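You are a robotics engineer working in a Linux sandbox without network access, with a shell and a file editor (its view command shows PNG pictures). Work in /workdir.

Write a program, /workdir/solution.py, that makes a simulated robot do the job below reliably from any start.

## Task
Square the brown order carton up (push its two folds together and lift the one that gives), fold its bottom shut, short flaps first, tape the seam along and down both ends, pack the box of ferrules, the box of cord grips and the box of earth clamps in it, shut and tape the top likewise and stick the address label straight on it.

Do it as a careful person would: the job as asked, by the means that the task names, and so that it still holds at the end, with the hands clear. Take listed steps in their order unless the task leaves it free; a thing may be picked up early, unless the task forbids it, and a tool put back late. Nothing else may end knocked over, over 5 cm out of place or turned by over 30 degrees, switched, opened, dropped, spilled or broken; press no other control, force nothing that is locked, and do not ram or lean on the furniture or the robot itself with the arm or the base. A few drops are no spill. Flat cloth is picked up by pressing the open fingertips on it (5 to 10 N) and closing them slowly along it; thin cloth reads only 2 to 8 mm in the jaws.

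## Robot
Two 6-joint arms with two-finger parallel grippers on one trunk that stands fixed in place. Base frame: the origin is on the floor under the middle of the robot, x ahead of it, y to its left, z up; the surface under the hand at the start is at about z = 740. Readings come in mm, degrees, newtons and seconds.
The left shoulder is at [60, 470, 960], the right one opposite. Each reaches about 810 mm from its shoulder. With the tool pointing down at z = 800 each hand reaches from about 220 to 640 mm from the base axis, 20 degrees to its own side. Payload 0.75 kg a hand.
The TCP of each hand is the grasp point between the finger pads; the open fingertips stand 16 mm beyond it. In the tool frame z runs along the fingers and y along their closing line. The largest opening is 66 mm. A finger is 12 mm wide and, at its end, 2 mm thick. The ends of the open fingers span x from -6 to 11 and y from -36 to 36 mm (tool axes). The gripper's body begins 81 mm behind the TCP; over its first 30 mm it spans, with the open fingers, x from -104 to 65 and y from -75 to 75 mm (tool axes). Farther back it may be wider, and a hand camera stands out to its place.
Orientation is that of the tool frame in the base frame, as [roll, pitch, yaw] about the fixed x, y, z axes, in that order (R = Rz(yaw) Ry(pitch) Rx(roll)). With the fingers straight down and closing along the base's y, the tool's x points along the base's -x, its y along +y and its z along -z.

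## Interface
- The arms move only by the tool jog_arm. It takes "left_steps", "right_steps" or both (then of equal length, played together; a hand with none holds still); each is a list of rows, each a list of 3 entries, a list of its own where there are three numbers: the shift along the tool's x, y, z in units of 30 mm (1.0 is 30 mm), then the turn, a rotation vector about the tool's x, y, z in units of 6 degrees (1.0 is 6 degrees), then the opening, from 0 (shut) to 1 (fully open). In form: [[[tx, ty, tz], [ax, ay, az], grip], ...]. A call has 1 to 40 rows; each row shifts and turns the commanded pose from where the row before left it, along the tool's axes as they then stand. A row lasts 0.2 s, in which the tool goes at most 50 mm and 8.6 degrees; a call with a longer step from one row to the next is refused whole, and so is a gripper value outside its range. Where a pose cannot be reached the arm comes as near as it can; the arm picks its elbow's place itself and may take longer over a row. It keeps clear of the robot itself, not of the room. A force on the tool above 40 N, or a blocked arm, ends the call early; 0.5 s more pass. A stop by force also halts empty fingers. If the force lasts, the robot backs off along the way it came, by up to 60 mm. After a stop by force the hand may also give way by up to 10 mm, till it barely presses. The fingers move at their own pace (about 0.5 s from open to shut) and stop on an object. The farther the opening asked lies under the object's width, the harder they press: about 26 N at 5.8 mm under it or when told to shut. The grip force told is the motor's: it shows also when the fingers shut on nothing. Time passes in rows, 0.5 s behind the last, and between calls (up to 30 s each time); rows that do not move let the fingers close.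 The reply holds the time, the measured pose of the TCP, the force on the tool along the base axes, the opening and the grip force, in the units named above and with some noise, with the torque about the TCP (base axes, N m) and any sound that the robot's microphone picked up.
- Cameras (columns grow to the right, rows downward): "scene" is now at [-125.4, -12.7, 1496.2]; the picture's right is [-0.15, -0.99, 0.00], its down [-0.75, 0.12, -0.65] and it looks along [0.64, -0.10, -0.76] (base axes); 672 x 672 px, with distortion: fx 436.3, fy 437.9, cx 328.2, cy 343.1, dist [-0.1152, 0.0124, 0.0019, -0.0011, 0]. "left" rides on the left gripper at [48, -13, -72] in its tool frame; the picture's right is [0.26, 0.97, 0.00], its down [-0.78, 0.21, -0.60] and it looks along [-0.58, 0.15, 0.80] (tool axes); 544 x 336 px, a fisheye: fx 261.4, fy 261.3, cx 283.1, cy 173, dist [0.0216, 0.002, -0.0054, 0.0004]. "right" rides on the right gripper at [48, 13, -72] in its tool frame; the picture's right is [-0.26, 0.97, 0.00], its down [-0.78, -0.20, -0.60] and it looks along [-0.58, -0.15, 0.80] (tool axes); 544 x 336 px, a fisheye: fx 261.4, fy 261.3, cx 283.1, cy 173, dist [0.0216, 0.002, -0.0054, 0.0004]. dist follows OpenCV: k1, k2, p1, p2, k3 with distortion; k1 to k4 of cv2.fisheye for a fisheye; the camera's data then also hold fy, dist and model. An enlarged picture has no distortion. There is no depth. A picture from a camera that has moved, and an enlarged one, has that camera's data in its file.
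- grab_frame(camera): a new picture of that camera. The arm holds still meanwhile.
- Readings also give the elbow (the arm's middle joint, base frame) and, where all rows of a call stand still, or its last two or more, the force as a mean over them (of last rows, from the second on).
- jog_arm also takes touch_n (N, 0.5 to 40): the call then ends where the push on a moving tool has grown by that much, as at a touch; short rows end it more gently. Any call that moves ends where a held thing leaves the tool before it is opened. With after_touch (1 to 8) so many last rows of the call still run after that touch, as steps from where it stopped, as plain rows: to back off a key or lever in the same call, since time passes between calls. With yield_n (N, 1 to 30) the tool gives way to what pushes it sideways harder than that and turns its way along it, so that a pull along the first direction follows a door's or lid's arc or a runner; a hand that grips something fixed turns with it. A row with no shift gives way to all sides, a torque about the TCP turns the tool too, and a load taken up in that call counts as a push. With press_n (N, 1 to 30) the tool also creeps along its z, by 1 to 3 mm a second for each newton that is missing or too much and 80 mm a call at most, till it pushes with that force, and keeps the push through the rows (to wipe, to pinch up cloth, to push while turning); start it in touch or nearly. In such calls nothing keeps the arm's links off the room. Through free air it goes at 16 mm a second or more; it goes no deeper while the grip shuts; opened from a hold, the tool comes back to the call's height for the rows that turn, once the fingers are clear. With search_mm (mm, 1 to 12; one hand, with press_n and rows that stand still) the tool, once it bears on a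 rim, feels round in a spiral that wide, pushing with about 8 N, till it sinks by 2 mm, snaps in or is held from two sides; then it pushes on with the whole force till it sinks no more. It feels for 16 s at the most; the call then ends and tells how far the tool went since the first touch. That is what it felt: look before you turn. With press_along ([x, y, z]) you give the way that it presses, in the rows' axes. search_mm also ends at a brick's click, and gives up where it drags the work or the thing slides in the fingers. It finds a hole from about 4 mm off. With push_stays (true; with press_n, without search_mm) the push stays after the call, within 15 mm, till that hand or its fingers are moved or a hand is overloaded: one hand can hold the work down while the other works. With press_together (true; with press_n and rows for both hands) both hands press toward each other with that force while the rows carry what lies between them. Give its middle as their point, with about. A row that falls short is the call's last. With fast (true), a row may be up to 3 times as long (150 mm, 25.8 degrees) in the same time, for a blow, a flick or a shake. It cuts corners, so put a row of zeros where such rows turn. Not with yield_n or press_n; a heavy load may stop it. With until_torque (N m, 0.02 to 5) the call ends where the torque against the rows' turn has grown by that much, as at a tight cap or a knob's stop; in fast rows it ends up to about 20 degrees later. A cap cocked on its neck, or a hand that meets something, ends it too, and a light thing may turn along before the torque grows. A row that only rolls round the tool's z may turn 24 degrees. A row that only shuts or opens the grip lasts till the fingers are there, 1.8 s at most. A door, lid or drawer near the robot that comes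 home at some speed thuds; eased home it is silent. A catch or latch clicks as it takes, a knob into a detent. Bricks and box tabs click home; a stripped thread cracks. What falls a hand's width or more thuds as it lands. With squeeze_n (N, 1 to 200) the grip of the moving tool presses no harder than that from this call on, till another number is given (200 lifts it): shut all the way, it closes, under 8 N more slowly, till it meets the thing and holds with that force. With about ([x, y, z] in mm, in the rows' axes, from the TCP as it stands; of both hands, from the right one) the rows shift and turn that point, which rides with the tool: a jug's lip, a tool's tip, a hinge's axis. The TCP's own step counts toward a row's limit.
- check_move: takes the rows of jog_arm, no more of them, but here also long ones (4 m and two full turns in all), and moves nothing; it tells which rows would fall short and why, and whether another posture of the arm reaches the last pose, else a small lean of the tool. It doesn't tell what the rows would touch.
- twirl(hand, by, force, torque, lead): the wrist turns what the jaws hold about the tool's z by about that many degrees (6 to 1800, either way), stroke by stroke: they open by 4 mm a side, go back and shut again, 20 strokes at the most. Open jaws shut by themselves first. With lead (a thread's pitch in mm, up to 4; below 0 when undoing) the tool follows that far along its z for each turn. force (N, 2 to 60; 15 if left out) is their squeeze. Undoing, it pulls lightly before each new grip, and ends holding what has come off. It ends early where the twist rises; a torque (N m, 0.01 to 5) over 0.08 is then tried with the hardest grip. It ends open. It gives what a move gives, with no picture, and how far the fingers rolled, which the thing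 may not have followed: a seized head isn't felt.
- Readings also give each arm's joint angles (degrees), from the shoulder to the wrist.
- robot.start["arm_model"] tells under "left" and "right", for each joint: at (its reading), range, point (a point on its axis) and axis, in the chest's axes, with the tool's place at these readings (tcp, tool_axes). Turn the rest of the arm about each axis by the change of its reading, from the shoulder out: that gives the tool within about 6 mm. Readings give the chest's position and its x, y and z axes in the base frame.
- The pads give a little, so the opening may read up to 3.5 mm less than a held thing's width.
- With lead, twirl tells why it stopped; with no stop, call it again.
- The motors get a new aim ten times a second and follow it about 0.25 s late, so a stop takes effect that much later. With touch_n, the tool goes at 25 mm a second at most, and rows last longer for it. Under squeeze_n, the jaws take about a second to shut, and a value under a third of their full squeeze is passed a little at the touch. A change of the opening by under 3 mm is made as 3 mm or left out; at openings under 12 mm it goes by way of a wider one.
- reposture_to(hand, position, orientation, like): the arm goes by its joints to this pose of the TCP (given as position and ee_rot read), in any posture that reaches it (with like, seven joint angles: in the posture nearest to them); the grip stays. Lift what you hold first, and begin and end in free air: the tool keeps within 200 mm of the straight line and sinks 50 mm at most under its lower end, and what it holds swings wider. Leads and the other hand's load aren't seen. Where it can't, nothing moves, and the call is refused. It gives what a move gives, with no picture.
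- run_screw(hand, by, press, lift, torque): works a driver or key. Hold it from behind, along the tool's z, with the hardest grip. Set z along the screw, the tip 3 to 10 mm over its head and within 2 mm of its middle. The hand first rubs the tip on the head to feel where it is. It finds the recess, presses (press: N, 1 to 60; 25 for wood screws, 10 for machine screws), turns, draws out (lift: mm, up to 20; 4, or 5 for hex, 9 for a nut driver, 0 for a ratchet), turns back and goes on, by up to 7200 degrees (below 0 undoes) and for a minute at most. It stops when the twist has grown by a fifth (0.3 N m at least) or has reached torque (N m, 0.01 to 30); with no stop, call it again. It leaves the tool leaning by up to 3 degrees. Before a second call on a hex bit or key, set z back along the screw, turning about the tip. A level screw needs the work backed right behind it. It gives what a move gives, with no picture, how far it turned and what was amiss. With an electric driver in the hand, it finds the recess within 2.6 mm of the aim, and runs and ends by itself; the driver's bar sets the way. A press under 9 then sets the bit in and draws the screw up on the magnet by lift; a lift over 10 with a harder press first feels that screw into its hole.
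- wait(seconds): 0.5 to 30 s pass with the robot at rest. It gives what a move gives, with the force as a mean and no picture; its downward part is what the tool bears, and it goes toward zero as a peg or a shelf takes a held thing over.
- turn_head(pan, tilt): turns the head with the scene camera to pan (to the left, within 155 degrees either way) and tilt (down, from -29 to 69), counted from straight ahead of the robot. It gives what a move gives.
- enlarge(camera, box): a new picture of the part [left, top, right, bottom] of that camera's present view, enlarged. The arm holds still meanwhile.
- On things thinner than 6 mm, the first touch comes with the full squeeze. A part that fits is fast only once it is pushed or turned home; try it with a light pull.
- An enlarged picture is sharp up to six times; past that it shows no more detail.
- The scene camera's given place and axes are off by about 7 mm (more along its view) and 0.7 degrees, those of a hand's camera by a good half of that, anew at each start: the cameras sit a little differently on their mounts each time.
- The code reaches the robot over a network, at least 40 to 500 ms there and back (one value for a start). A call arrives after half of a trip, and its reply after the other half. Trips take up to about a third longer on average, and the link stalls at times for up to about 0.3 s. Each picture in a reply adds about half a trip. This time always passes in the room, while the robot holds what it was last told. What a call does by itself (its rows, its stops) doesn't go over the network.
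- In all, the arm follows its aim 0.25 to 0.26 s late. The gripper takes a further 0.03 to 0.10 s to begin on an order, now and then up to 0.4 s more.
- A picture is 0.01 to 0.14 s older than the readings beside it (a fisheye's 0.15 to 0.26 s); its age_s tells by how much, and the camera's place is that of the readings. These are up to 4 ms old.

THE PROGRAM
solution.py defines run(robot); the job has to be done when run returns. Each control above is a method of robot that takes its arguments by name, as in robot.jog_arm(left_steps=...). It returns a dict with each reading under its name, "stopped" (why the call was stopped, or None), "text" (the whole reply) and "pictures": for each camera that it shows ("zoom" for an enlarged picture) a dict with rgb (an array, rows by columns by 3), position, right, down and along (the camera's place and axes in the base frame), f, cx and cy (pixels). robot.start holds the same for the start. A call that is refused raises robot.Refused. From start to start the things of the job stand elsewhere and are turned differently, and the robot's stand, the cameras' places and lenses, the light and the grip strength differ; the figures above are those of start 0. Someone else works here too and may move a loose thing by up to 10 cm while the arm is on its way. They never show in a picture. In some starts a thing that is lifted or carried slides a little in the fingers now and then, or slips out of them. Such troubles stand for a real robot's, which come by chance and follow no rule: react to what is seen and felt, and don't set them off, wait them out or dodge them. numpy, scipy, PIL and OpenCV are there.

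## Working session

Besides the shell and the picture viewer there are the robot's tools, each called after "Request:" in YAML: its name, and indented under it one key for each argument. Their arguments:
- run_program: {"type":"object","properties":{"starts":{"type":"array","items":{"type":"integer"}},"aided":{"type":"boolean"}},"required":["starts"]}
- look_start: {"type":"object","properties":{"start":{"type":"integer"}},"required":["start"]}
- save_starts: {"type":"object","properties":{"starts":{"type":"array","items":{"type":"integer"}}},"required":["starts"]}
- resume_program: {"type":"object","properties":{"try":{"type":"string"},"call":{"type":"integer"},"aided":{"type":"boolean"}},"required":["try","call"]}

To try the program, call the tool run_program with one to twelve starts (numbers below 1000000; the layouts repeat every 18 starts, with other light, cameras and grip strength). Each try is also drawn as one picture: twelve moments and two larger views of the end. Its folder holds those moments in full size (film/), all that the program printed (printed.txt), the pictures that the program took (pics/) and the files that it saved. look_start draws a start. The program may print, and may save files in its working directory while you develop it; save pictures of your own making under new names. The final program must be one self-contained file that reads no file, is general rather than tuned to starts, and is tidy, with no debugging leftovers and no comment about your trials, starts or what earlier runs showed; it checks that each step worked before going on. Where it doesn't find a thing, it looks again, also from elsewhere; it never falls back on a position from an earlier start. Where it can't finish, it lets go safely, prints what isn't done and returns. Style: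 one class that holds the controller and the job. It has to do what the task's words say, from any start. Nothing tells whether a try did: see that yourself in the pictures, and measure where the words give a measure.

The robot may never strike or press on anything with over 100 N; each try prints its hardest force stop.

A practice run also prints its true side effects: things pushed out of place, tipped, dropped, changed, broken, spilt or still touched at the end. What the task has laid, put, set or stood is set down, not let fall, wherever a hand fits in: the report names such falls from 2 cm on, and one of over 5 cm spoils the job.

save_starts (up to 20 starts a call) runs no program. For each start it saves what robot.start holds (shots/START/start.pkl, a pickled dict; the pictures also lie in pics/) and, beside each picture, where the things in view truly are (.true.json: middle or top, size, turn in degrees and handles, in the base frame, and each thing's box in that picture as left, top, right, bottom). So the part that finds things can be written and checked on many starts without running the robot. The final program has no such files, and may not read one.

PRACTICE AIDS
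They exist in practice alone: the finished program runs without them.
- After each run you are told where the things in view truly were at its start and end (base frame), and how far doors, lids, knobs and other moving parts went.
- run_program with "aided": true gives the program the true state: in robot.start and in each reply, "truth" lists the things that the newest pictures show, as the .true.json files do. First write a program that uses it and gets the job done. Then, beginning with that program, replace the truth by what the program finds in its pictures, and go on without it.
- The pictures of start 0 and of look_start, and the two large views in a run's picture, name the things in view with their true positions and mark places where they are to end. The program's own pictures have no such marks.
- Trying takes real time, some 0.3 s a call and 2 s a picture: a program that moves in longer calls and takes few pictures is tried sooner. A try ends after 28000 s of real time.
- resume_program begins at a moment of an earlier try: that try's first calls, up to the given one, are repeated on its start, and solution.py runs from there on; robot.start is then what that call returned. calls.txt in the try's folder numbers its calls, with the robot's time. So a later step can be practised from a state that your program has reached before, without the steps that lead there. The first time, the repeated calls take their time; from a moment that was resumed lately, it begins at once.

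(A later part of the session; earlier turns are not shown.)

```bash
cd /workdir; cat src/c_calib.py src/d_vision.py
```

```text
    # ------------------------------------------------------------------ pictures and calibration

    def camera(self, picture, error=np.zeros(6)):
        axes = np.column_stack([picture['right'], picture['down'], picture['along']])
        return dict(picture, position=picture['position'] + error[:3], axes=spin(error[3:]) @ axes)

    def look(self, centre, radius):
        """An enlarged picture round a point, with true camera place and even colours."""
        pixel = project(self.overview, centre)
        half = radius * self.overview['f'] / norm(centre - self.overview['position'])
        size = self.overview['rgb'].shape[1::-1]
        box = np.clip(np.r_[pixel - half, pixel + half], 0, [*size, *size])
        reply = self.robot.enlarge(camera='scene', box=[int(edge) for edge in box])
        view = self.camera(reply['pictures']['zoom'], self.scene_error)
        view['rgb'] = (view['rgb'] * self.tint).astype(np.float32)
        return view

    def plan_view(self, views, points):
        """The colours at points, blended from the views that show them."""
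        total, weights = np.zeros(points.shape), np.zeros(points.shape[:-1])
        for view in views:
            pixels = project(view, points)
            inside = np.minimum(pixels, np.subtract(view['rgb'].shape[1::-1], 1) - pixels).min(-1)
            weight = np.clip(inside, 0, 200) ** 2 * ((points - view['position']) @ view['axes'][:, 2] > 20)
            total += sample(view['rgb'], pixels) * weight[..., None]
            weights += weight
        return (total / np.maximum(weights, 1e-9)[..., None]).astype(np.float32)

    def table_grid(self, z=TABLE, step=1):
        xs, ys = np.arange(190, 780, step), np.arange(-720, 520, step)
        return lattice(xs, ys, (z,)).reshape(len(xs), len(ys), 3)

    def woody(self, image):
        hue, saturation, value = self.hsv(image, 1)
        return (hue > 16) & (hue < 68) & (saturation > 0.14) & (saturation < 0.69) & (value > 75)

    def grain(self, image):
        grey = np.log(image.mean(2) + 10)
        band = cv2.GaussianBlur(grey, (0, 0), 1.2) - cv2.GaussianBlur(grey, (0, 0), 6)
        return band / np.sqrt(cv2.GaussianBlur(band * band, (0, 0), 8) + 1e-5)

    def match_grain(self, view, surface, reference, usable, reach, half=20):
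        """Pairs of places where a hand camera and the scene camera show the same patch of the table."""
        image = self.plan_view([view], surface)
        whole = cv2.erode(self.woody(image).astype(np.uint8), np.ones((2 * half + 7,) * 2, np.uint8), borderValue=0)
        grain, pairs = self.grain(image), []
        for i, j in np.argwhere(whole[::16, ::16]) * 16:
            top, left = max(0, i - half - reach), max(0, j - half - reach)
            fit = cv2.matchTemplate(reference[top:i + half + reach + 1, left:j + half + reach + 1],
                                    grain[i - half:i + half + 1, j - half:j + half + 1], cv2.TM_CCOEFF_NORMED)
            _, peak, _, (u, v) = cv2.minMaxLoc(fit)
            found = (top + v + half, left + u + half)
            if peak > 0.45 and 0 < u < fit.shape[1] - 1 and 0 < v < fit.shape[0] - 1 and usable[found]:
                fine = [(a - b) / (2 * (a + b - 2 * peak) - 1e-9) for a, b in (fit[[v - 1, v + 1], u], fit[v, [u - 1, u + 1]])]
                pairs.append((surface[i, j], surface[found] + vec(*fine, 0)))
        return np.array(pairs).reshape(-1, 2, 3)

    def register(self, picture, surface, reference, usable):
        """Rays of a hand camera and the places on the table that they truly meet, or None."""
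        error = np.zeros(6)
        for reach, scale in ((48, 6), (16, 2), (5, 0.6)):
            view = self.camera(picture, error)
            pairs = self.match_grain(view, surface, reference, usable, reach)
            if len(pairs) < 12:
                return None
            rays, places = (pairs[:, 0] - view['position']) @ view['axes'], pairs[:, 1]

            def misses(trial):
                moved = self.camera(picture, trial)
                hits = on_height(moved['position'], rays @ moved['axes'].T, places[:, 2])
                return np.r_[(hits - places)[:, :2].ravel(), scale * trial / (15, 15, 15, 4, 4, 4)]

            for width in (3 * scale, scale):
                error = least_squares(misses, error, loss='cauchy', f_scale=width).x
        good = np.flatnonzero(np.linalg.norm(misses(error)[:-6].reshape(-1, 2), axis=1) < 1)
        if len(good) < max(30, 0.4 * len(pairs)):
            return None
        good = good[np.linspace(0, len(good) - 1, 30).astype(int)]
        return rays[good], places[good]

    def fingertip_rays(self, pictures):
        """Rays to the outer corners of both open fingertips, which all pictures of a hand share."""
        grey = np.percentile([picture['rgb'].mean(2) for picture in pictures], 70, axis=0)
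        dark = (grey < 0.55 * np.median(grey[40:100, 200:340])).astype(np.uint8)
        dark[:70] = dark[:, :120] = dark[:, -120:] = 0
        _, labels, stats, _ = cv2.connectedComponentsWithStats(cv2.morphologyEx(dark, cv2.MORPH_OPEN, np.ones((2, 2))))
        fingers = sorted(np.argsort(-stats[1:, 4])[:2] + 1, key=lambda label: stats[label, 0])
        corners = []
        for label, inward in zip(fingers, (1, -1)):
            pixels = np.argwhere(labels == label)[:, ::-1]
            corners.append(pixels[np.argmin(pixels @ (-0.5 * inward, 1))])
        return fisheye_rays(pictures[0], np.array(corners)) if len(corners) == 2 else None

    def calibrate(self, views, flat):
        """Finds the joints' offsets and the cameras' errors from the wood grain that all cameras see."""
        surface = self.table_grid()
        across, along, _ = np.moveaxis((surface - flat['centre']) @ spin(Z * flat['yaw']), -1, 0)
        card = (abs(along) < 172) & (abs(across) < 127)
        surface[card, 2] = np.interp(along[card], (-170, 30, 170), (749, 753, 747))
        image = self.plan_view(views, surface)
        reference = self.grain(image)
        usable = cv2.erode(self.woody(image).astype(np.uint8), np.ones((31, 31), np.uint8))
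        sights, mounts, corners = [], {}, {}
        for hand in SIDE:
            pictures = []
            for posture in SURVEY_POSTURES:
                self.travel(**{hand: (vec(*posture), 66)})
                self.grip(hand, 66, rows=1)
                picture = self.robot.grab_frame(camera=hand)['pictures'][hand]
                pictures.append(picture)
                read = self.joints(hand) - self.offset[hand]
                tip, axes = forward(hand, read)
                mounts[hand] = (axes.T @ (picture['position'] - tip), axes.T @ self.camera(picture)['axes'])
                found = self.register(picture, surface, reference, usable)
                if found:
                    sights.append((hand, read, mounts[hand], *found))
            self.park(hand)
            corners[hand] = self.fingertip_rays(pictures)
        if any(sum(sight[0] == hand for sight in sights) < 4 for hand in SIDE):
            return False
        eye = views[0]['position']

        def misses(values):
            scene, arms = values[:6], dict(zip(SIDE, values[6:].reshape(2, 12)))
            out = [values / np.r_[5, 5, 5, 0.6, 0.6, 0.6, np.tile([3] * 6 + [4] * 3 + [0.4] * 3, 2)]]
            for hand, read, (place, turn), rays, places in sights:
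                tip, axes = forward(hand, read + arms[hand][:6])
                hits = on_height(tip + axes @ (place + arms[hand][6:9]),
                                 rays @ (axes @ spin(arms[hand][9:]) @ turn).T, places[:, 2])
                true = on_height(eye + scene[:3], (places - eye) @ spin(scene[3:]).T, places[:, 2])
                out.append((hits - true)[:, :2].ravel() / 1.5)
            for hand, (place, turn) in mounts.items():
                if corners[hand] is not None:
                    hits = on_height(place + arms[hand][6:9], corners[hand] @ (spin(arms[hand][9:]) @ turn).T, 0)
                    out.append((hits[:, :2] - [(5.4, -33.9), (5.4, 33.1)]).ravel() / 0.5)
            return np.concatenate(out)

        fit = least_squares(misses, np.zeros(30), loss='soft_l1')
        if np.median(abs(fit.fun)) > 1:
            return False
        self.scene_error = self.scene_error + fit.x[:6]
        for hand, arm in zip(SIDE, fit.x[6:].reshape(2, 12)):
            self.offset[hand] = arm[:6]
        return True

    # ------------------------------------------------------------------ finding things

    def hsv(self, image, blur):
        return cv2.split(cv2.cvtColor(cv2.GaussianBlur(image, (0, 0), blur), cv2.COLOR_RGB2HSV))

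    def card_map(self, image):
        """1 on card and tape, -1 on other things, 0 where a hand or the platform is in the way; and where none is."""
        hue, saturation, value = self.hsv(image, 1.5)
        card = np.where((hue < 20) | (saturation < 0.3), -1, np.clip((self.card_hue + 1.3 - hue) / 0.8, -1, 1))
        black = cv2.morphologyEx(np.uint8((saturation < 0.27) & (value < 115)), cv2.MORPH_OPEN, np.ones((5, 5)))
        clear = np.float32(1 - cv2.dilate(black, np.ones((11, 11))))
        return np.float32(card * clear), clear

    def edge_field(self, image, scale, card=0, clear=1):
        """Per pixel, how clear an edge is there, as the cosine and sine of twice its direction, and if it is in view."""
        blank = np.zeros(image.shape[:2], np.float32)
        smooth = cv2.GaussianBlur(np.dstack([np.log(image + 12), blank + 0.1 * card]), (0, 0), scale)
        gx, gy = (cv2.Sobel(smooth, -1, *order) * scale / 8 for order in ((1, 0), (0, 1)))
        xx, yy, xy = (gx * gx).sum(2), (gy * gy).sum(2), (gx * gy).sum(2)
        field = np.dstack([yy - xx, -2 * xy]) * (clear / (xx + yy + 0.06 ** 2))[..., None]
        return cv2.GaussianBlur(np.dstack([field, blank + clear]), (0, 0), 0.7 * scale)

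    def agreement(self, view, field, points, directions, shifts=np.zeros((1, 3))):
        """How much of some edges the picture shows and how much it could show, for each of some shifts."""
        pixels = project(view, points)
        along = project(view, points + directions) - pixels
        twice = (along[:, 0] + 1j * along[:, 1]) ** 2
        twice /= np.sqrt(abs(twice)) + 1e-9
        twice /= np.maximum(1, np.exp(-cdist(pixels, pixels, 'sqeuclidean') / 100) @ abs(twice) / 2)
        seen = sample(field, project(view, points + shifts[:, None]))
        return seen[..., 0] @ twice.real + seen[..., 1] @ twice.imag, (0.15 + 0.85 * seen[..., 2]) @ abs(twice) + 1e-9

    def sweep(self, view, field, faces_at, paint, start, reach, swing, keep=3):
        """The likeliest places (x, y, yaw) of a shape, within reach and swing of start."""
        span = np.arange(-reach, reach + 1, 5)
        shifts = lattice(span, span, (0,))
        found = []
        for yaw in start[2] + np.arange(-swing, swing + 1, 4):
            faces, painted = faces_at(vec(start[0], start[1], yaw))
            seen, most = self.agreement(view, field, *outline(faces, view['position'], 14), shifts)
            scores = seen / most + 0.5 * sample(paint, project(view, spots_on(painted) + shifts[:, None])).mean(1)
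            found.append((scores.max(), vec(*(start[:2] + shifts[scores.argmax(), :2]), yaw)))
        return [place for _, place in sorted(found, key=lambda item: -item[0])[:keep]]

    def silhouette(self, view, faces):
        shape = np.zeros(view['rgb'].shape[:2], np.uint8)
        for corners in project(view, faces[:, :1] + vec((0, 0), (1, 0), (1, 1), (0, 1)) @ faces[:, 1:]):
            cv2.fillConvexPoly(shape, np.int32(16 * corners), 1, cv2.LINE_8, 4)
        return shape

    def fit_carton(self, view, guess, reach, swing, loose):
        """The carton that fits a view best, and how well.  loose maps flaps to the range of their folds."""
        def shaped(values):
            rest = values[3:] if len(values) > 3 else (guess['angle'], *guess['flaps'])
            return dict(guess, centre=vec(values[0], values[1], 0), yaw=values[2], angle=rest[0], flaps=list(rest[1:]))

        def measure(values, field):
            faces = carton_faces(shaped(values))
            seen, most = self.agreement(view, field, *outline(faces, view['position']))
            return seen[0], most[0], np.minimum(sample(card, project(view, spots_on(faces))), 0).sum()

        def score(values, field):
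            seen, most, astray = measure(values, field)
            return seen - 0.2 * most + 5 * astray - 0.02 * (values[3] - guess['angle']) ** 2

        card, clear = self.card_map(view['rgb'])
        wide, coarse, fine = (self.edge_field(view['rgb'], scale, card, clear) for scale in (2.5, 2, 1))
        steps = vec(3, 3, 1.5, 2 * (guess['angle'] > 10), *[4 * (i in loose) for i in range(4)])
        fits = []
        for place in self.sweep(view, wide, lambda v: [carton_faces(shaped(v))] * 2, card,
                                vec(*guess['centre'][:2], guess['yaw']), reach, swing):
            values = climb(lambda v: score(v, coarse), np.r_[place, guess['angle'], guess['flaps']],
                           steps * (np.arange(8) < 4), 2)[0]
            for i, (low, high) in loose.items():
                trials = [np.where(np.arange(8) == 4 + i, fold, values) for fold in np.arange(low, high + 1, 2.5)]
                values = max(trials, key=lambda v: score(v, fine))
            fits.append((score(values, fine), values))
        values = climb(lambda v: score(v, fine), max(fits, key=lambda fit: fit[0])[1], steps / 2)[0]
        seen, most, _ = measure(values, fine)
        shape = self.silhouette(view, carton_faces(shaped(values)))
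        ring = cv2.dilate(shape, np.ones((31, 31))) > cv2.dilate(shape, np.ones((5, 5)))
        fill = (card[shape > 0].sum() / (clear[shape > 0].sum() + 1) - card[ring].sum() / (clear[ring].sum() + 1)) / 2
        self.parts = (seen / most, fill)
        return shaped(values), seen / most * np.clip((fill - 0.3) / 0.45, 0, 1)

    def fit_block(self, view, size, z, start, reach, swing, paint):
        """The place (x, y, yaw) of a block whose top is at z and has the colour that paint marks, and how well it fits."""
        def faces_at(values):
            return block_faces(level(values, z), values[2], size)[:5 if size[2] else 1]

        def score(values):
            faces = faces_at(values)
            points, directions = outline(faces[:1], view['position'], 4)
            lengthwise = abs(directions @ heading(values[2])) > 0.5
            shares = [np.divide(*self.agreement(view, fine, points[some], directions[some]))[0]
                      for some in (lengthwise, ~lengthwise)]
            inside = faces[0, 0] + lattice(np.linspace(0.08, 0.92, 5), np.linspace(0.1, 0.9, 4)) @ faces[0, 1:]
            return (0.7 * min(shares) + 0.3 * max(shares)) * min(1, 0.3 + sample(paint, project(view, inside)).mean())

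        fine = self.edge_field(view['rgb'], 1.2)
        places = self.sweep(view, self.edge_field(view['rgb'], 2.5), lambda v: (faces_at(v), faces_at(v)[:1]), paint,
                            start, reach, swing, keep=5)
        return max((climb(score, place, (2, 2, 2)) for place in places), key=lambda fit: fit[1])
```

```bash
cd /workdir; cat src/e_survey.py src/f_square.py
```

```text
    def colours(self, image):
        """Masks of the colours by which the things are known."""
        hue, saturation, value = self.hsv(image, 1)
        masks = {'blue': (abs(hue - 220) < 25) & (saturation > 0.35) & (value > 35),
                 'green': (abs(hue - 135) < 42) & (saturation > 0.28) & (value > 35),
                 'orange': (abs(hue - 29) < 12) & (saturation > 0.68) & (value > 60),
                 'white': (saturation < 0.3) & (value > 140),
                 'brown': (abs(hue - 31) < 12) & (abs(saturation - 0.45) < 0.17) & (value > 70),
                 'wood': (abs(hue - 36) < 14) & (abs(saturation - 0.5) < 0.18) & (value > 70),
                 'dark': value < 95}
        return {name: mask.astype(np.float32) for name, mask in masks.items()}

    def blobs(self, mask, grid, least, bridge=3):
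        """The patches of a mask as arrays of places, the largest first."""
        closed = cv2.morphologyEx(mask.astype(np.uint8), cv2.MORPH_CLOSE, np.ones((bridge, bridge)))
        _, labels, stats, _ = cv2.connectedComponentsWithStats(cv2.morphologyEx(closed, cv2.MORPH_OPEN, np.ones((3, 3))))
        return [grid[labels == label] for label in np.argsort(-stats[1:, 4]) + 1 if stats[label, 4] >= least]

    def rectangle(self, places):
        """Middle, heading of the long side, length and width of the rectangle round some places."""
        middle, (first, second), yaw = cv2.minAreaRect(places[:, :2].astype(np.float32))
        return vec(*middle, places[0, 2]), wrap(yaw + 90 * (first < second), 180), max(first, second), min(first, second)

    def find_gun(self, views):
        """The middle and heading of the lying tape gun, from its green hub and handle."""
        grid = self.table_grid(794)
        masks = self.colours(self.plan_view(views, grid))
        patches = self.blobs(masks['green'], grid, 1200)
        eye = views[0]['position']
        for hub, handle in itertools.permutations(patches[:6], 2):
            middle, _, length, width = self.rectangle(hub)
            rear = on_height(eye, handle - eye, 775).mean(0)
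            if 45 < width and length < 85 and self.rectangle(handle)[2] > 90 and abs(norm((middle - rear)[:2]) - 130) < 22:
                yaw = bearing(hub.mean(0) - rear) - 10.4
                return {'centre': level(hub.mean(0) - spin(Z * yaw) @ vec(35, 7.5, 0), 769), 'yaw': yaw}
        return None

    def find_tray(self, views):
        grid = self.table_grid(748)
        for patch in self.blobs(self.colours(self.plan_view(views, grid))['blue'], grid, 5000, bridge=9):
            middle, yaw, length, width = self.rectangle(patch)
            if 230 < length < 330 and 120 < width < 175:
                return {'centre': middle, 'yaw': yaw}
        return None

    def find_label(self, views):
        """The middle of the label on its feeder and the heading from its free end into the feeder."""
        grid = self.table_grid(815)
        masks = self.colours(self.plan_view(views, grid))
        for patch in self.blobs(masks['white'], grid, 3000, bridge=7):
            middle, yaw, length, width = self.rectangle(patch)
            if abs(length - 100) < 12 and abs(width - 64) < 10:
                beside = middle + lattice((-15, 10, 35), (-43, 43), (0,)) @ spin(Z * yaw).T
                if self.colours(self.plan_view(views, beside[None]))['dark'].mean() > 0.5:
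                    return {'centre': middle, 'yaw': yaw}
        return None

    def find_surroundings(self, views):
        """The table's near edge, and the leaflet and the cloth as obstacles."""
        grid = self.table_grid(step=2)
        masks = self.colours(self.plan_view(views, grid))
        lane = (grid[0, :, 1] > self.gun['centre'][1] + 100) & (grid[0, :, 1] < self.tray['centre'][1] - 100)
        self.near = grid[np.argmax(np.convolve(masks['wood'][:, lane].mean(1) > 0.8, np.ones(8), 'valid') == 8), 0, 0]
        self.far = grid[-1, 0, 0]
        for patch in self.blobs(masks['white'] * (grid[..., 0] > 480), grid, 1500)[:1]:
            ends = [patch[np.argmin(patch @ vec(1, side * 0.7, 0))] for side in (1, -1)]
            if norm(ends[1] - ends[0]) > 250:
                yaw = bearing(ends[1] - ends[0]) - 90
                self.far = min(end[0] for end in ends)
                for back in (0, 30, 60, 90):
                    top = level((ends[0] + ends[1]) / 2 + (back + 60) * heading(yaw), 800 + 2.3 * back)
                    self.obstacles[f'leaflet {back}'] = (top, yaw, 60, 212)
        for patch in self.blobs(masks['orange'] * (grid[..., 1] > self.tray['centre'][1]), grid, 1000)[:1]:
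            corner = patch.min(0)
            self.obstacles['cloth'] = (level(corner + (130, 120, 0), 855), 0, 150, 130)

    def find_box(self, view, name, start, reach, swing, z=744):
        size = BOXES[name]
        paint = self.colours(view['rgb'])['brown' if name == 'ferrules' else 'white']
        place, quality = self.fit_block(view, size, z + size[2], start, reach, swing, paint)
        return {'centre': level(place, z + size[2]), 'yaw': wrap(place[2], 180), 'quality': quality}

    def white_balance(self, views):
        """The gains that give the bare table its usual colour."""
        image = self.plan_view(views, self.table_grid(step=4))
        wood = image[self.woody(image)]
        return WOOD / np.median(wood[wood.sum(1) > np.percentile(wood.sum(1), 45)], axis=0)

    def table_views(self):
        return [self.look(vec(450, y, TABLE), 250) for y in (-530, -240, 50, 340)]

    def mark_obstacles(self):
        self.obstacles['tray'] = (level(self.tray['centre'], 751), self.tray['yaw'], 145, 70)
        self.obstacles['feeder'] = (level(self.label['centre'] + 22 * heading(self.label['yaw']), 817),
                                    self.label['yaw'], 72, 61)
        for name, top, *halves in (('roll', (35, 7.5, 29), 55, 55), ('handle', (-90, -16, 18), 65, 15),
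                                   ('roller', (115, -35, 29), 40, 28)):
            self.obstacles[name] = (self.gun['centre'] + spin(self.gun['yaw'] * Z) @ top, self.gun['yaw'], *halves)

    def locate(self, *states, loose=None, reach=30, swing=12, **expected):
        """Finds the carton in one of some states, near where it is expected or else farther off."""
        guesses = [{**self.carton, **expected, **state} for state in states or [{}]]
        best = None
        for reach, swing in ((reach, swing), (130, 44)):
            view = self.look(level(guesses[0]['centre'], TABLE + (5 if guesses[0]['angle'] < 10 else 100)), 190 + reach)
            for guess in guesses:
                fit = self.fit_carton(view, guess, reach, swing, loose or {})
                best = fit if best is None or fit[1] > best[1] else best
                if best[1] > 0.3:
                    break
            if best[1] > 0.2:
                break
        if best[1] < 0.15:
            raise RuntimeError('the carton is not to be seen as expected')
        self.view = view
        return self.note_carton(best[0])

    def note_carton(self, carton):
        self.carton = carton
        faces = carton_faces(self.carton)
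        corners = np.vstack([faces[:, 0], faces[:, 0] + faces[:, 2], faces.sum(1)])
        extent = abs((corners - self.carton['centre']) @ spin(Z * self.carton['yaw'])).max(0)
        self.obstacles['carton'] = (level(self.carton['centre'], extent[2]), self.carton['yaw'], *extent[:2])
        return self.carton

    def learn_card(self):
        """Finds the flat carton by its edges and its usual hue, and notes the hue that it has in this light."""
        self.card_hue = 33.5
        view = self.look(level(self.carton['centre'], TABLE + 5), 320)
        self.carton = self.fit_carton(view, self.carton, 130, 32, {})[0]
        self.card_hue = float(np.median(self.hsv(view['rgb'], 1.5)[0][self.silhouette(view, carton_faces(self.carton)) > 0]))

    def survey(self):
        """Finds all things of the job and calibrates the arms against the scene camera."""
        self.park()
        for _ in range(3):
            line = vec(420, -120, 800) - self.robot.start['pictures']['scene']['position']
            self.robot.turn_head(pan=bearing(line), tilt=float(np.degrees(np.arcsin(-unit(line)[2]))))
            self.overview = self.camera(self.robot.grab_frame(camera='scene')['pictures']['scene'])
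            self.tint = self.tint * self.white_balance([dict(self.overview, rgb=self.overview['rgb'] * self.tint)])
            views = self.table_views()
            self.gun, self.tray, self.label = self.find_gun(views), self.find_tray(views), self.find_label(views)
            if not (self.gun and self.tray and self.label):
                continue
            self.carton = {'lie': 'tube', 'angle': 2, 'flaps': [0] * 4, 'yaw': 0,
                           'centre': level((self.gun['centre'] + self.tray['centre']) / 2, 0)}
            self.learn_card()
            if self.calibrate(views, self.locate()):
                break
        else:
            raise RuntimeError('the things of the job could not be made out')
        views = [dict(view, **{key: self.camera(self.overview, self.scene_error)[key] for key in ('position', 'axes')})
                 for view in views]
        self.gun, self.tray, self.label = (self.find_gun(views) or self.gun, self.find_tray(views) or self.tray,
                                           self.find_label(views) or self.label)
        self.find_surroundings(views)
        self.mark_obstacles()
        for name in BOXES:
            self.see_box(name)
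        self.obstacles.pop('unknown', None)
        self.locate()


    # ------------------------------------------------------------------ squaring the carton up

    def tray_edge(self):
        return self.tray['centre'][1] - 146 * abs(sind(self.tray['yaw'])) - 71 * abs(cosd(self.tray['yaw']))

    def taping_site(self):
        return vec(max(360, self.near + 92), min(-150, self.tray_edge() - 104), 0)

    def drag_blank(self):
        """Slides the flat carton to where both hands reach its folds."""
        site = vec(max(325, self.near + 105), self.tray_edge() - 228, 0)
        site[1] = np.clip(self.gun['centre'][1] + 300, site[1], site[1] + 12)
        for _ in range(3):
            if norm(self.carton['centre'] - site) < 14 and abs(self.carton['yaw']) < 5:
                return
            carton = self.approach(self.locate, lambda carton: {
                'right': (level(carton['centre'], 815), frame(-Z, -heading(carton['yaw'])), 66)})
            start, axes = level(carton['centre'], 749), frame(-Z, -heading(carton['yaw']))
            push = 3.5 * unit(site - carton['centre']) - 10 * Z
            self.move(10, right=[(start + 12 * Z, axes), (start, axes, 66, -10 * Z)])
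            self.move(10, 2, right=[(level(site, 749), frame(-Z, -X), 66, push)] * 2 + [(level(site, 830), None)])
            self.locate(centre=site, yaw=0)

    def fold_poses(self, carton):
        """Poses of the shut left fingers at the left fold and of the outer right finger at the right fold."""
        ahead = heading(carton['yaw'])
        right = np.cross(ahead, Z)
        fold = level(carton['centre'] - (100 + 70 * cosd(carton['angle'])) * right, TABLE)

        def stop(out, up, lean=20, slant=None):
            roll, twist = slant or reach
            lean = min(lean, 23 - roll / 5)
            axes = frame(spin(roll * right) @ (sind(lean) * right - cosd(lean) * Z), spin(-twist * Z) @ right)
            return fold - out * right + up * Z - 3 * axes[:, 0], axes, 0

        def fork(angle, out, up, lean=15):
            axes = frame(-sind(lean) * right - cosd(lean) * Z, -ahead)
            corner = fold + (200 + 140 * cosd(angle) + out) * right + (3.5 + 140 * sind(angle) + up) * Z
            return corner + 33 * axes[:, 1], axes, 66

        def room(slant):
            joints = [inverse('left', *stop(out, up, 24, slant)[:2]) for out, up in ((-9, 0), (-9, 60), (12, -2), (2, -2))]
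            if any(q is None or abs(q[5]) > 166 for q in joints):
                return -np.inf
            return min(self.gap(self.body('left', q, 0), ('carton', 'tray')) for q in joints)

        reach = max(itertools.product((0, 8, 16, 24, 30), (0, 8, 16, 24)), key=lambda slant: min(room(slant), 4))
        return fold, right, stop, fork

    def push_folds(self):
        """Pushes the folds together, lifts the right one, and bends the tube past square, since it springs back."""
        def plan(carton):
            _, _, stop, fork = self.fold_poses(carton)
            return {'left': stop(12, 60), 'right': fork(carton['angle'], 16, 55)}

        carton = self.approach(self.locate, plan)
        fold, right, stop, fork = self.fold_poses(carton)
        start = carton['angle']
        flat = start < 10
        self.move(12, left=stop(12, 8), right=fork(start, 16, 0))
        floor = -self.feel('left', stop(12, 0), -Z)
        rise = -self.feel('right', fork(start, 16, -8), -Z) if flat else 0
        self.move(4, rest=2, left=stop(7, floor - 2), right=fork(start, 10, rise))
        self.settle('right', within=1.2)
        self.move(3, left=stop(2.5, floor - 2), right=fork(start, 0, rise))
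        arc = [step for step in ((2, 9, 8, 20, 15), (12, 14, 12, 20, 15), (12, 20, 13, 20, 15), (20, 20, 13, 20, 15),
                                 (30, 16, 12, 20, 15), (45, 12, 9, 22, 15), (60, 9, 7, 24, 18), (76, 6, 6, 24, 14))
               if step[0] >= start]
        for angle, push, brace, left_lean, right_lean in arc:
            toward = unit((200 + 140 * cosd(angle)) * right + 140 * sind(angle) * Z)
            self.move(5, rest=2, left=(*stop(2.5, floor - 2, left_lean), brace * toward - 3 * Z),
                      right=(*fork(angle, -2, rise, right_lean), -push * toward))
        self.move(5, left=[stop(5, floor - 2, 24), stop(17, floor + 2, 24)],
                  right=[(*fork(angle, -2, rise, 12), -3 * right - 10 * Z) for angle in (80, 86)])
        self.move(15, rest=0, left=[stop(28, 50, 24), stop(70, 170, 24)])
        self.park('left')
        self.move(6, right=[(*fork(angle, -2, rise, lean), -push * (0.2 * right + Z)) for angle, lean, push in
                            ((95, 10, 10), (110, 5, 6), (120, 2, 5), (130, 0, 4), (141, 0, 4))])
        self.now = self.robot.wait(seconds=4)
        self.move(8, right=[fork(125, 0, 5, 0), fork(105, 8, 12, 0), fork(80, 15, 25, 0), fork(80, 25, 70, 0)])
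        self.park()
        return level(fold, 0), right

    def square(self):
        if self.carton['angle'] < 10:
            self.drag_blank()
        if self.carton['angle'] < 78:
            fold, right = self.push_folds()
            self.locate(*[{'angle': angle, 'centre': fold + (100 + 70 * cosd(angle)) * right} for angle in (87, 65, 40, 2)])
        if self.carton['angle'] < 78:
            raise RuntimeError('the carton is not square')

    def stand(self):
        """Takes the lying tube by its upper bottom flap and stands it bottom up."""
        def held(carton, centre, tip_up, turn=0, bend=20, back=0):
            ahead = heading(carton['yaw'])
            left = np.cross(Z, ahead)
            body = spin(turn * Z) @ spin(tip_up * left)
            flap = body @ spin(bend * left)
            fingers = cosd(15) * ahead + sind(15) * left
            axes = flap @ frame(fingers, np.cross(-Z, fingers))
            hinge = centre + body @ (72 * sind(carton['angle']) * Z - 57.5 * ahead - 70 * cosd(carton['angle']) * left)
            return hinge - 43 * flap @ ahead - back * axes[:, 2], axes

        def lying(carton):
            return level(carton['centre'], TABLE + 3.5 + 70 * sind(carton['angle']))

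        if self.carton['lie'] == 'tube':
            carton = self.approach(self.locate, lambda carton: {'right': (*held(carton, lying(carton), 0, back=48), 66)})
            centre, site, turn = lying(carton), self.taping_site(), TAPING_YAW - 95 - carton['yaw']
            site[1] = min(site[1], self.tray_edge() - 124) - 14
            tip, axes = held(carton, centre, 0)
            self.move(10, right=[(tip - 8 * Z, axes), (tip - 8 * Z, axes, 25), (tip, axes, 10)])
            self.grip('right', 0)
            way = []
            for part in np.linspace(0.04, 1, 25):
                angle, turned = np.interp(part, (0, 0.55, 0.75), (0, 75, 90)), np.interp(part, (0.42, 0.95), (0, 1))
                height = 125.5 * sind(angle) + 73.5 * cosd(angle) + np.interp(part, (0, 0.4), (4, 24))
                way.append(held(carton, level(centre + turned ** 2 * (site - centre), TABLE + height), angle, turned * turn))
            down = level(site, TABLE + 124.5)
            self.move(18, 5, right=way)
            self.move(6, right=[held(carton, down, 90, turn), held(carton, down, 90, turn, bend=0)])
            self.grip('right', 40)
            self.move(12, right=held(carton, down, 90, turn, bend=0, back=70))
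            self.park()
            self.locate({'lie': 'legs', 'centre': site, 'yaw': TAPING_YAW, 'angle': carton['angle']}, {})
        if self.carton['lie'] != 'legs':
            raise RuntimeError('the carton does not stand')
```

```bash
cd /workdir; cat src/g_flaps.py src/h_tape.py
```

```text
    # ------------------------------------------------------------------ folding the flaps

    def hinge(self, carton, flap):
        """The middle of a flap's hinge, and the way into the carton from there."""
        inward = heading(carton['yaw'] - 90 * flap)
        height = {'legs': 179, 'upright': 110.5}[carton['lie']] + 4 * (flap % 2)
        return level(carton['centre'] - (70 if flap % 2 else 100) * inward, TABLE + height), inward

    def see_flap(self, flap, low, high):
        """How far a flap is folded, within the range that the last move on it leaves possible."""
        self.park('right')
        return self.locate(loose={flap: (low, high)})['flaps'][flap]

    def crease(self, flap):
        """Squeezes a short flap against the inside of its wall, so that it springs back no higher than level."""
        def pose(carton, inside, up, opening):
            hinge, inward = self.hinge(carton, flap)
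            left = np.cross(Z, heading(carton['yaw']))
            axes = spin(-6 * np.cross(Z, inward)) @ frame(-Z, -left)
            inner = axes[:, 1] * np.sign(axes[:, 1] @ inward)
            return hinge + 5 * left + inside * inward + up * Z - opening / 2 * inner, axes, opening

        carton = self.approach(self.locate, lambda carton: {'right': pose(carton, 90, 92, 66)}, self.carton)
        self.move(12, right=[pose(carton, 45, 60, 66), pose(carton, 45, -28, 66)])
        self.move(5, rest=3, right=[pose(carton, max(opening - 7, 14), -28, opening) for opening in (56, 48, 40, 32, 26, 13)])
        self.now = self.robot.wait(seconds=6 if carton['lie'] == 'upright' else 3)
        self.move(12, right=[pose(carton, 45, -28, 66), pose(carton, 45, 45, 66), pose(carton, 90, 92, 66)])
        self.carton['flaps'][flap] = 90

    def wedge(self, flap):
        """Wedges a short flap over with the slanted back of the shut fingers, and pushes it flat."""
        def pose(carton, inside, up, lean):
            hinge, inward = self.hinge(carton, flap)
            right = heading(carton['yaw'] - 90)
            return hinge - 5 * right + inside * inward + up * Z, spin(lean * np.cross(Z, inward)) @ frame(-Z, right), 0

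        def on_edge(carton, angle, up):
            lean, run = np.interp(angle, (7, 35), (18, 35)), np.interp(angle, (0, 60), (16, 36))
            return pose(carton, 70 * sind(angle) - run * cosd(67 - lean) - 5,
                        70 * cosd(angle) - run * sind(67 - lean) + 3 + up, lean)

        start = np.clip(self.carton['flaps'][flap], -10, 50)
        carton = self.approach(self.locate, lambda carton: {'right': on_edge(carton, start, 36)}, self.carton)
        angles = np.linspace(start, 60, 13)
        self.move(5, right=[on_edge(carton, angle, -8) for angle in angles[:5]])
        if norm(self.miss('right')) > 19:
            self.move(12, right=on_edge(carton, start, 36))
            raise RuntimeError('a short flap is jammed')
        self.move(5, right=[on_edge(carton, angle, -8) for angle in angles[5:]]
                  + [pose(carton, *point) for point in ((28, 6, 33), (32, -4, 18), (38, -16, 5))])
        self.move(12, right=[pose(carton, 34, 30, 5), pose(carton, 28, 85, 10)])
        self.carton['flaps'][flap] = 47

    def fold_short(self, flap):
        for _ in range(3):
            if self.carton['flaps'][flap] < 33:
                self.wedge(flap)
                self.see_flap(flap, -10, 65 if flap else 52)
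        if self.carton['flaps'][flap] < 33:
            raise RuntimeError('a short flap does not fold')
        for count in range(3):
            if self.carton['flaps'][flap] < 87 or count == 0:
                self.crease(flap)
                self.see_flap(flap, 45 if flap else 60, 100)
        if self.carton['flaps'][flap] < 78:
            raise RuntimeError('a short flap stands too high')

    def fold_long(self):
        """Folds both long flaps at once.  Of each open hand one finger pushes a flap, the other braces the wall below."""
        def poses(carton, fold, gap=0, push=0):
            both = {}
            for hand, flap, slant in (('left', 1, 16), ('right', 3, 0)):
                hinge, inward = self.hinge(carton, flap)
                along, face = sind(fold) * inward + cosd(fold) * Z, sind(fold) * Z - cosd(fold) * inward
                upper = 46 * along + 3.5 * face
                reach = (upper @ inward + 3.5) / 66
                across = reach * inward + np.sqrt(1 - reach ** 2) * Z
                seam = np.cross(inward, Z)
                fingers = spin(slant * across) @ np.cross(across, seam)
                both[hand] = (hinge + upper - 2 * Z - 33 * across - gap * inward,
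                              frame(fingers, SIDE[hand] * np.cross(fingers, across)), 66, -push * face)
            return both

        def sweep(speed, *points):
            self.move(speed, rest=2, **{hand: [poses(carton, *point)[hand] for point in points] for hand in SIDE})

        carton = self.approach(self.locate, lambda carton: {
            hand: (*pose[:3], False) for hand, pose in poses(carton, 10, 45).items()}, self.carton)
        sweep(8, (10, 18))
        self.settle(*SIDE)
        for folds in ((10, 20, 30), (40, 50, 60), (70, 80, 90)):
            sweep(4, *[(fold, 0, min(fold / 3, 8.5)) for fold in folds])
            if max(norm(self.miss(hand)) for hand in SIDE) > 24:
                break
        else:
            self.now = self.robot.wait(seconds=3)
        sweep(10, (folds[0] - 10, 12), (25, 50))
        self.park()

    def lid(self):
        """The middle of the shut flaps' upper face, the way along the seam and the way to the left."""
        ahead = heading(self.carton['yaw'])
        return level(self.carton['centre'], self.hinge(self.carton, 1)[0][2] + 0.5), ahead, np.cross(Z, ahead)

    def hold_flaps(self, along, aside, force):
        """Lays the shut left fingers on the long flaps, and so shuts them and holds the carton down."""
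        top, ahead, left = self.lid()
        spot = top + along * ahead + aside * left
        over = spot + min(0, aside) * 1.7 * left
        for angle in (104, 108, 112, 117, 123):
            axes = frame(-sind(66) * heading(self.carton['yaw'] + angle) - cosd(66) * Z, Z)
            q = inverse('left', over + 72 * Z, axes)
            if q is not None and q[2] > 22:
                break
        self.travel(left=(over + 72 * Z, axes, 0))
        self.move(6, left=[(over + 50 * Z, axes), ((over + spot) / 2 + 22 * Z, axes, 0, -3 * Z)])
        self.move(6, rest=2, left=(spot + 5 * Z, axes, 0, -force * Z))

    def release_flaps(self):
        self.move(15, rest=0, left=(self.target('left')[0] + 65 * Z, None))
        self.park('left')

    def fold_flaps(self):
        """Folds the short flaps in for good, and the long ones as far as they will stay."""
        if min(self.locate()['flaps'][1::2]) < 20:
            for flap in (0, 2):
                self.fold_short(flap)
        self.fold_long()
        if min(self.locate(loose={1: (-5, 65), 3: (-5, 65)}, flaps=[90, 47, 90, 47])['flaps'][1::2]) < 33:
            raise RuntimeError('a long flap stands too high')

    # ------------------------------------------------------------------ taping

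    def gun_grasp(self, gun, offset=np.zeros(3)):
        """The right hand's pose at the lying gun, shifted in the gun's own axes."""
        turn = spin(gun['yaw'] * Z)
        return gun['centre'] + turn @ (self.hold[0] + offset), turn @ self.hold[1]

    def gun_pose(self, roller, ahead, tilt):
        """The right hand's pose that has the gun on edge, with its nose tilted down and its roller at a place."""
        nose = cosd(tilt) * ahead - sind(tilt) * Z
        turn = np.column_stack([nose, sind(tilt) * ahead + cosd(tilt) * Z, np.cross(ahead, Z)])
        return roller + turn @ (self.hold[0] - ROLLER), turn @ self.hold[1], 0

    def set_hold(self, tip, lean):
        """Notes where in the gun's own axes the fingertips hold it, and how far back the hand leans."""
        self.hold = (tip, frame(vec(sind(lean), 0, -cosd(lean)), -X))
        self.lever['right'] = (ROLLER - tip) @ self.hold[1]

    def see_gun(self):
        for radius in (210, 330):
            gun = self.find_gun([self.look(self.gun['centre'], radius)])
            if gun:
                self.gun = gun
                self.mark_obstacles()
                return gun
        raise RuntimeError('the tape gun is not to be seen')

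    def take_gun(self):
        gun = self.see_gun()
        for lean in (38, 41, 34):
            self.set_hold(vec(-38, -16, -14), lean)
            q = inverse('right', *self.gun_grasp(gun))
            if q is not None and abs(q[4] - self.offset['right'][4]) > 4:
                break
        self.travel(right=(*self.gun_grasp(gun, vec(-130, 0, 150)), 66))
        gun = self.see_gun()
        if self.gun_home is None or norm(gun['centre'] - self.gun_home['centre']) > 35:
            self.gun_home = gun
        self.travel(right=(*self.gun_grasp(gun, vec(-35, 0, 62)), 66))
        self.settle('right')
        self.move(22, rest=2, right=self.gun_grasp(gun))
        self.settle('right')
        self.grip('right', 0, 4)
        if not 16 < self.width('right') < 30:
            self.grip('right', 66)
            self.move(22, right=self.gun_grasp(gun, vec(-35, 0, 70)))
            raise RuntimeError('the tape gun was missed')
        self.holding['right'] = 'gun'
        self.load['right'] = ((vec(15, -5, 0) - self.hold[0]) @ self.hold[1], 4.5)
        self.move(25, right=self.gun_grasp(gun, 75 * Z))
        self.set_hold(vec(-38, -17, -11), 41)
        self.carried['right'] = (np.vstack(GUN_PARTS) - self.hold[0]) @ self.hold[1]
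        for part in ('roll', 'handle', 'roller'):
            del self.obstacles[part]

    def show_gun(self):
        place = vec(400, min(self.carton['centre'][1] - 175, -330), 905)
        self.travel(right=self.gun_pose(place, heading(bearing(place - self.overview['position'])), 85))

    def see_hold(self):
        """Shows the gun edge-on to the scene camera, to learn how it has settled in the fingers."""
        self.show_gun()
        tip, axes = self.pose('right')
        view = self.look(tip - 30 * Z, 210)
        tape, clear = self.card_map(view['rgb'])
        green = (2 * self.colours(view['rgb'])['green'] - 1) * clear

        def score(values):
            held = frame(vec(sind(values[2]), 0, -cosd(values[2])), -X)
            roll, handle, nose = (cv2.fillConvexPoly(np.zeros(tape.shape, np.uint8), cv2.convexHull(np.int32(
                16 * project(view, tip + (part - (values[0], -20, values[1])) @ held @ axes.T))), 1, cv2.LINE_8, 4) > 0
                for part in GUN_PARTS)
            return (tape[(roll | nose) & ~handle].sum() + green[handle].sum()) / (roll | nose | handle).sum()

        values, quality = climb(score, (-40, -16, 40), (4, 4, 3), 4)
        self.parts = quality
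        if quality < 0.3 or self.width('right') < 12:
            raise RuntimeError('the tape gun is not in the hand as it should be')
        self.set_hold(vec(values[0] + 7, -17, values[1] + 4), values[2] - 1)

    def put_gun_back(self):
        if self.width('right') > 12:
            self.gun = self.gun_home
            self.travel(right=(*self.gun_grasp(self.gun, 70 * Z), 0))
            self.settle('right')
            self.move(12, right=[self.gun_grasp(self.gun, 12 * Z), self.gun_grasp(self.gun, 5 * Z)])
            self.load['right'] = (np.zeros(3), 0)
            self.move(rest=2, right=self.gun_grasp(self.gun, -Z))
            self.grip('right', 66, 4)
            self.move(22, right=self.gun_grasp(self.gun, vec(-40, 0, 66)))
        self.empty('right')
        self.mark_obstacles()

    def roll(self, *points, speed):
        """Takes the roller through (place, push), both from the middle of the lid in the carton's axes.

        Beyond the near end the gun stands square to that wall.
        """
        top, axes = self.lid()[0], carton_axes(self.carton)
        skews = [(self.carton['angle'] - 91) * (place[0] < -100 and place[2] < 0) for place, _ in points]
        self.move(speed, 3, rest=2, right=[(*self.gun_pose(top + axes @ place, heading(self.carton['yaw'] + skew), 23), axes @ push)
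                                           for (place, push), skew in zip(points, skews)])
        return self.miss('right') @ axes

    def press_roller(self, place, push):
        """Sets the roller on a face, and returns the place where it bears a push."""
        for _ in range(3):
            miss = self.roll((place, push), speed=5) @ unit(push)
            place = place + unit(push) * np.clip(miss, -6, 6)
            if abs(miss) < 3:
                break
        return place

    def stroke(self, start, aside):
        """Draws the roller from a place on the seam along it, and presses the tape down the near end bit by bit."""
        top, ahead, _ = self.lid()
        free, down, push = np.zeros(3), -5 * Z, 4 * X
        self.travel(0.8, right=(*self.gun_pose(top + min(start - 40, 0) * ahead + 85 * Z, ahead, 23), True))
        self.roll((vec(start, aside, 45), free), speed=12)
        self.settle('right')
        self.roll((vec(start, aside, 24), free), speed=12)
        up = self.press_roller(vec(start, aside + 1.5, 15), down)[2]
        self.roll((vec(-99, aside + 1.5, up), down - 0.5 * X), (vec(-111, aside + 1.5, up - 4), X - 3 * Z),
                  (vec(-124, aside, up - 12), free), (vec(-128, aside, up - 26), free), speed=7)
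        place = self.press_roller(vec(-117, aside + 2, up - 26), push)
        for height in up - vec(18, 26, 34, 42, 50, 58, 65):
            off = place[1] + self.miss('right') @ self.lid()[2] - aside
            last, place = place, vec(place[0], place[1] - 0.8 * off, height)
            self.roll((last - 6 * X, free), (place - 6 * X, free), (place, push), speed=8)
        self.roll((place - 12 * X, free), (vec(-150, 0, 40), free), speed=12)

    def see_tape(self, reach):
        """Whether tape runs down the near end, and along the seam as far as reach."""
        axes, top = carton_axes(self.carton).T, self.lid()[0]
        seam = top + lattice(np.arange(-90, reach + 1, 5), (-12, 12), (0,)) @ axes
        end = top + lattice((-103.5,), (-12, 12), np.arange(-10, -41, -5)) @ axes
        tape = self.colours(self.view['rgb'])['orange']
        seam, end = (sample(tape, project(self.view, points)) > 0.5 for points in (seam, end))
        return seam.reshape(-1, 2).any(1).all() and end.reshape(2, -1).any(0).all()

    def tape(self, first):
        """Shuts the long flaps and tapes the near part of the seam; the second strip overlaps the first."""
        hold, start, reach = ((40, -11), -50, -60) if first else ((0, 48), 66, 90)
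        self.locate(loose=dict.fromkeys((1, 3), (35, 90)) if first else None)
        if self.see_tape(reach):
            self.note_carton(dict(self.carton, flaps=[90] * 4))
            return
        self.shift(self.taping_site(), TAPING_YAW, 32)
        self.take_gun()
        self.see_hold()
        self.locate()
        self.hold_flaps(*hold, 16)
        if self.locate(loose={3: (35, 90)} if first else None, flaps=[90] * 4, reach=15)['flaps'][3] < 80:
            raise RuntimeError('the long flaps are not held shut')
        self.carton['flaps'] = [90] * 4
        for aside in (2, 9, -6):
            self.stroke(start, aside)
            self.see_hold()
            self.locate(reach=15)
            if self.see_tape(reach):
                break
        self.release_flaps()
        self.put_gun_back()
        self.park()
        self.locate()
        if not self.see_tape(reach):
            raise RuntimeError('the tape does not cover the seam and its end')
```

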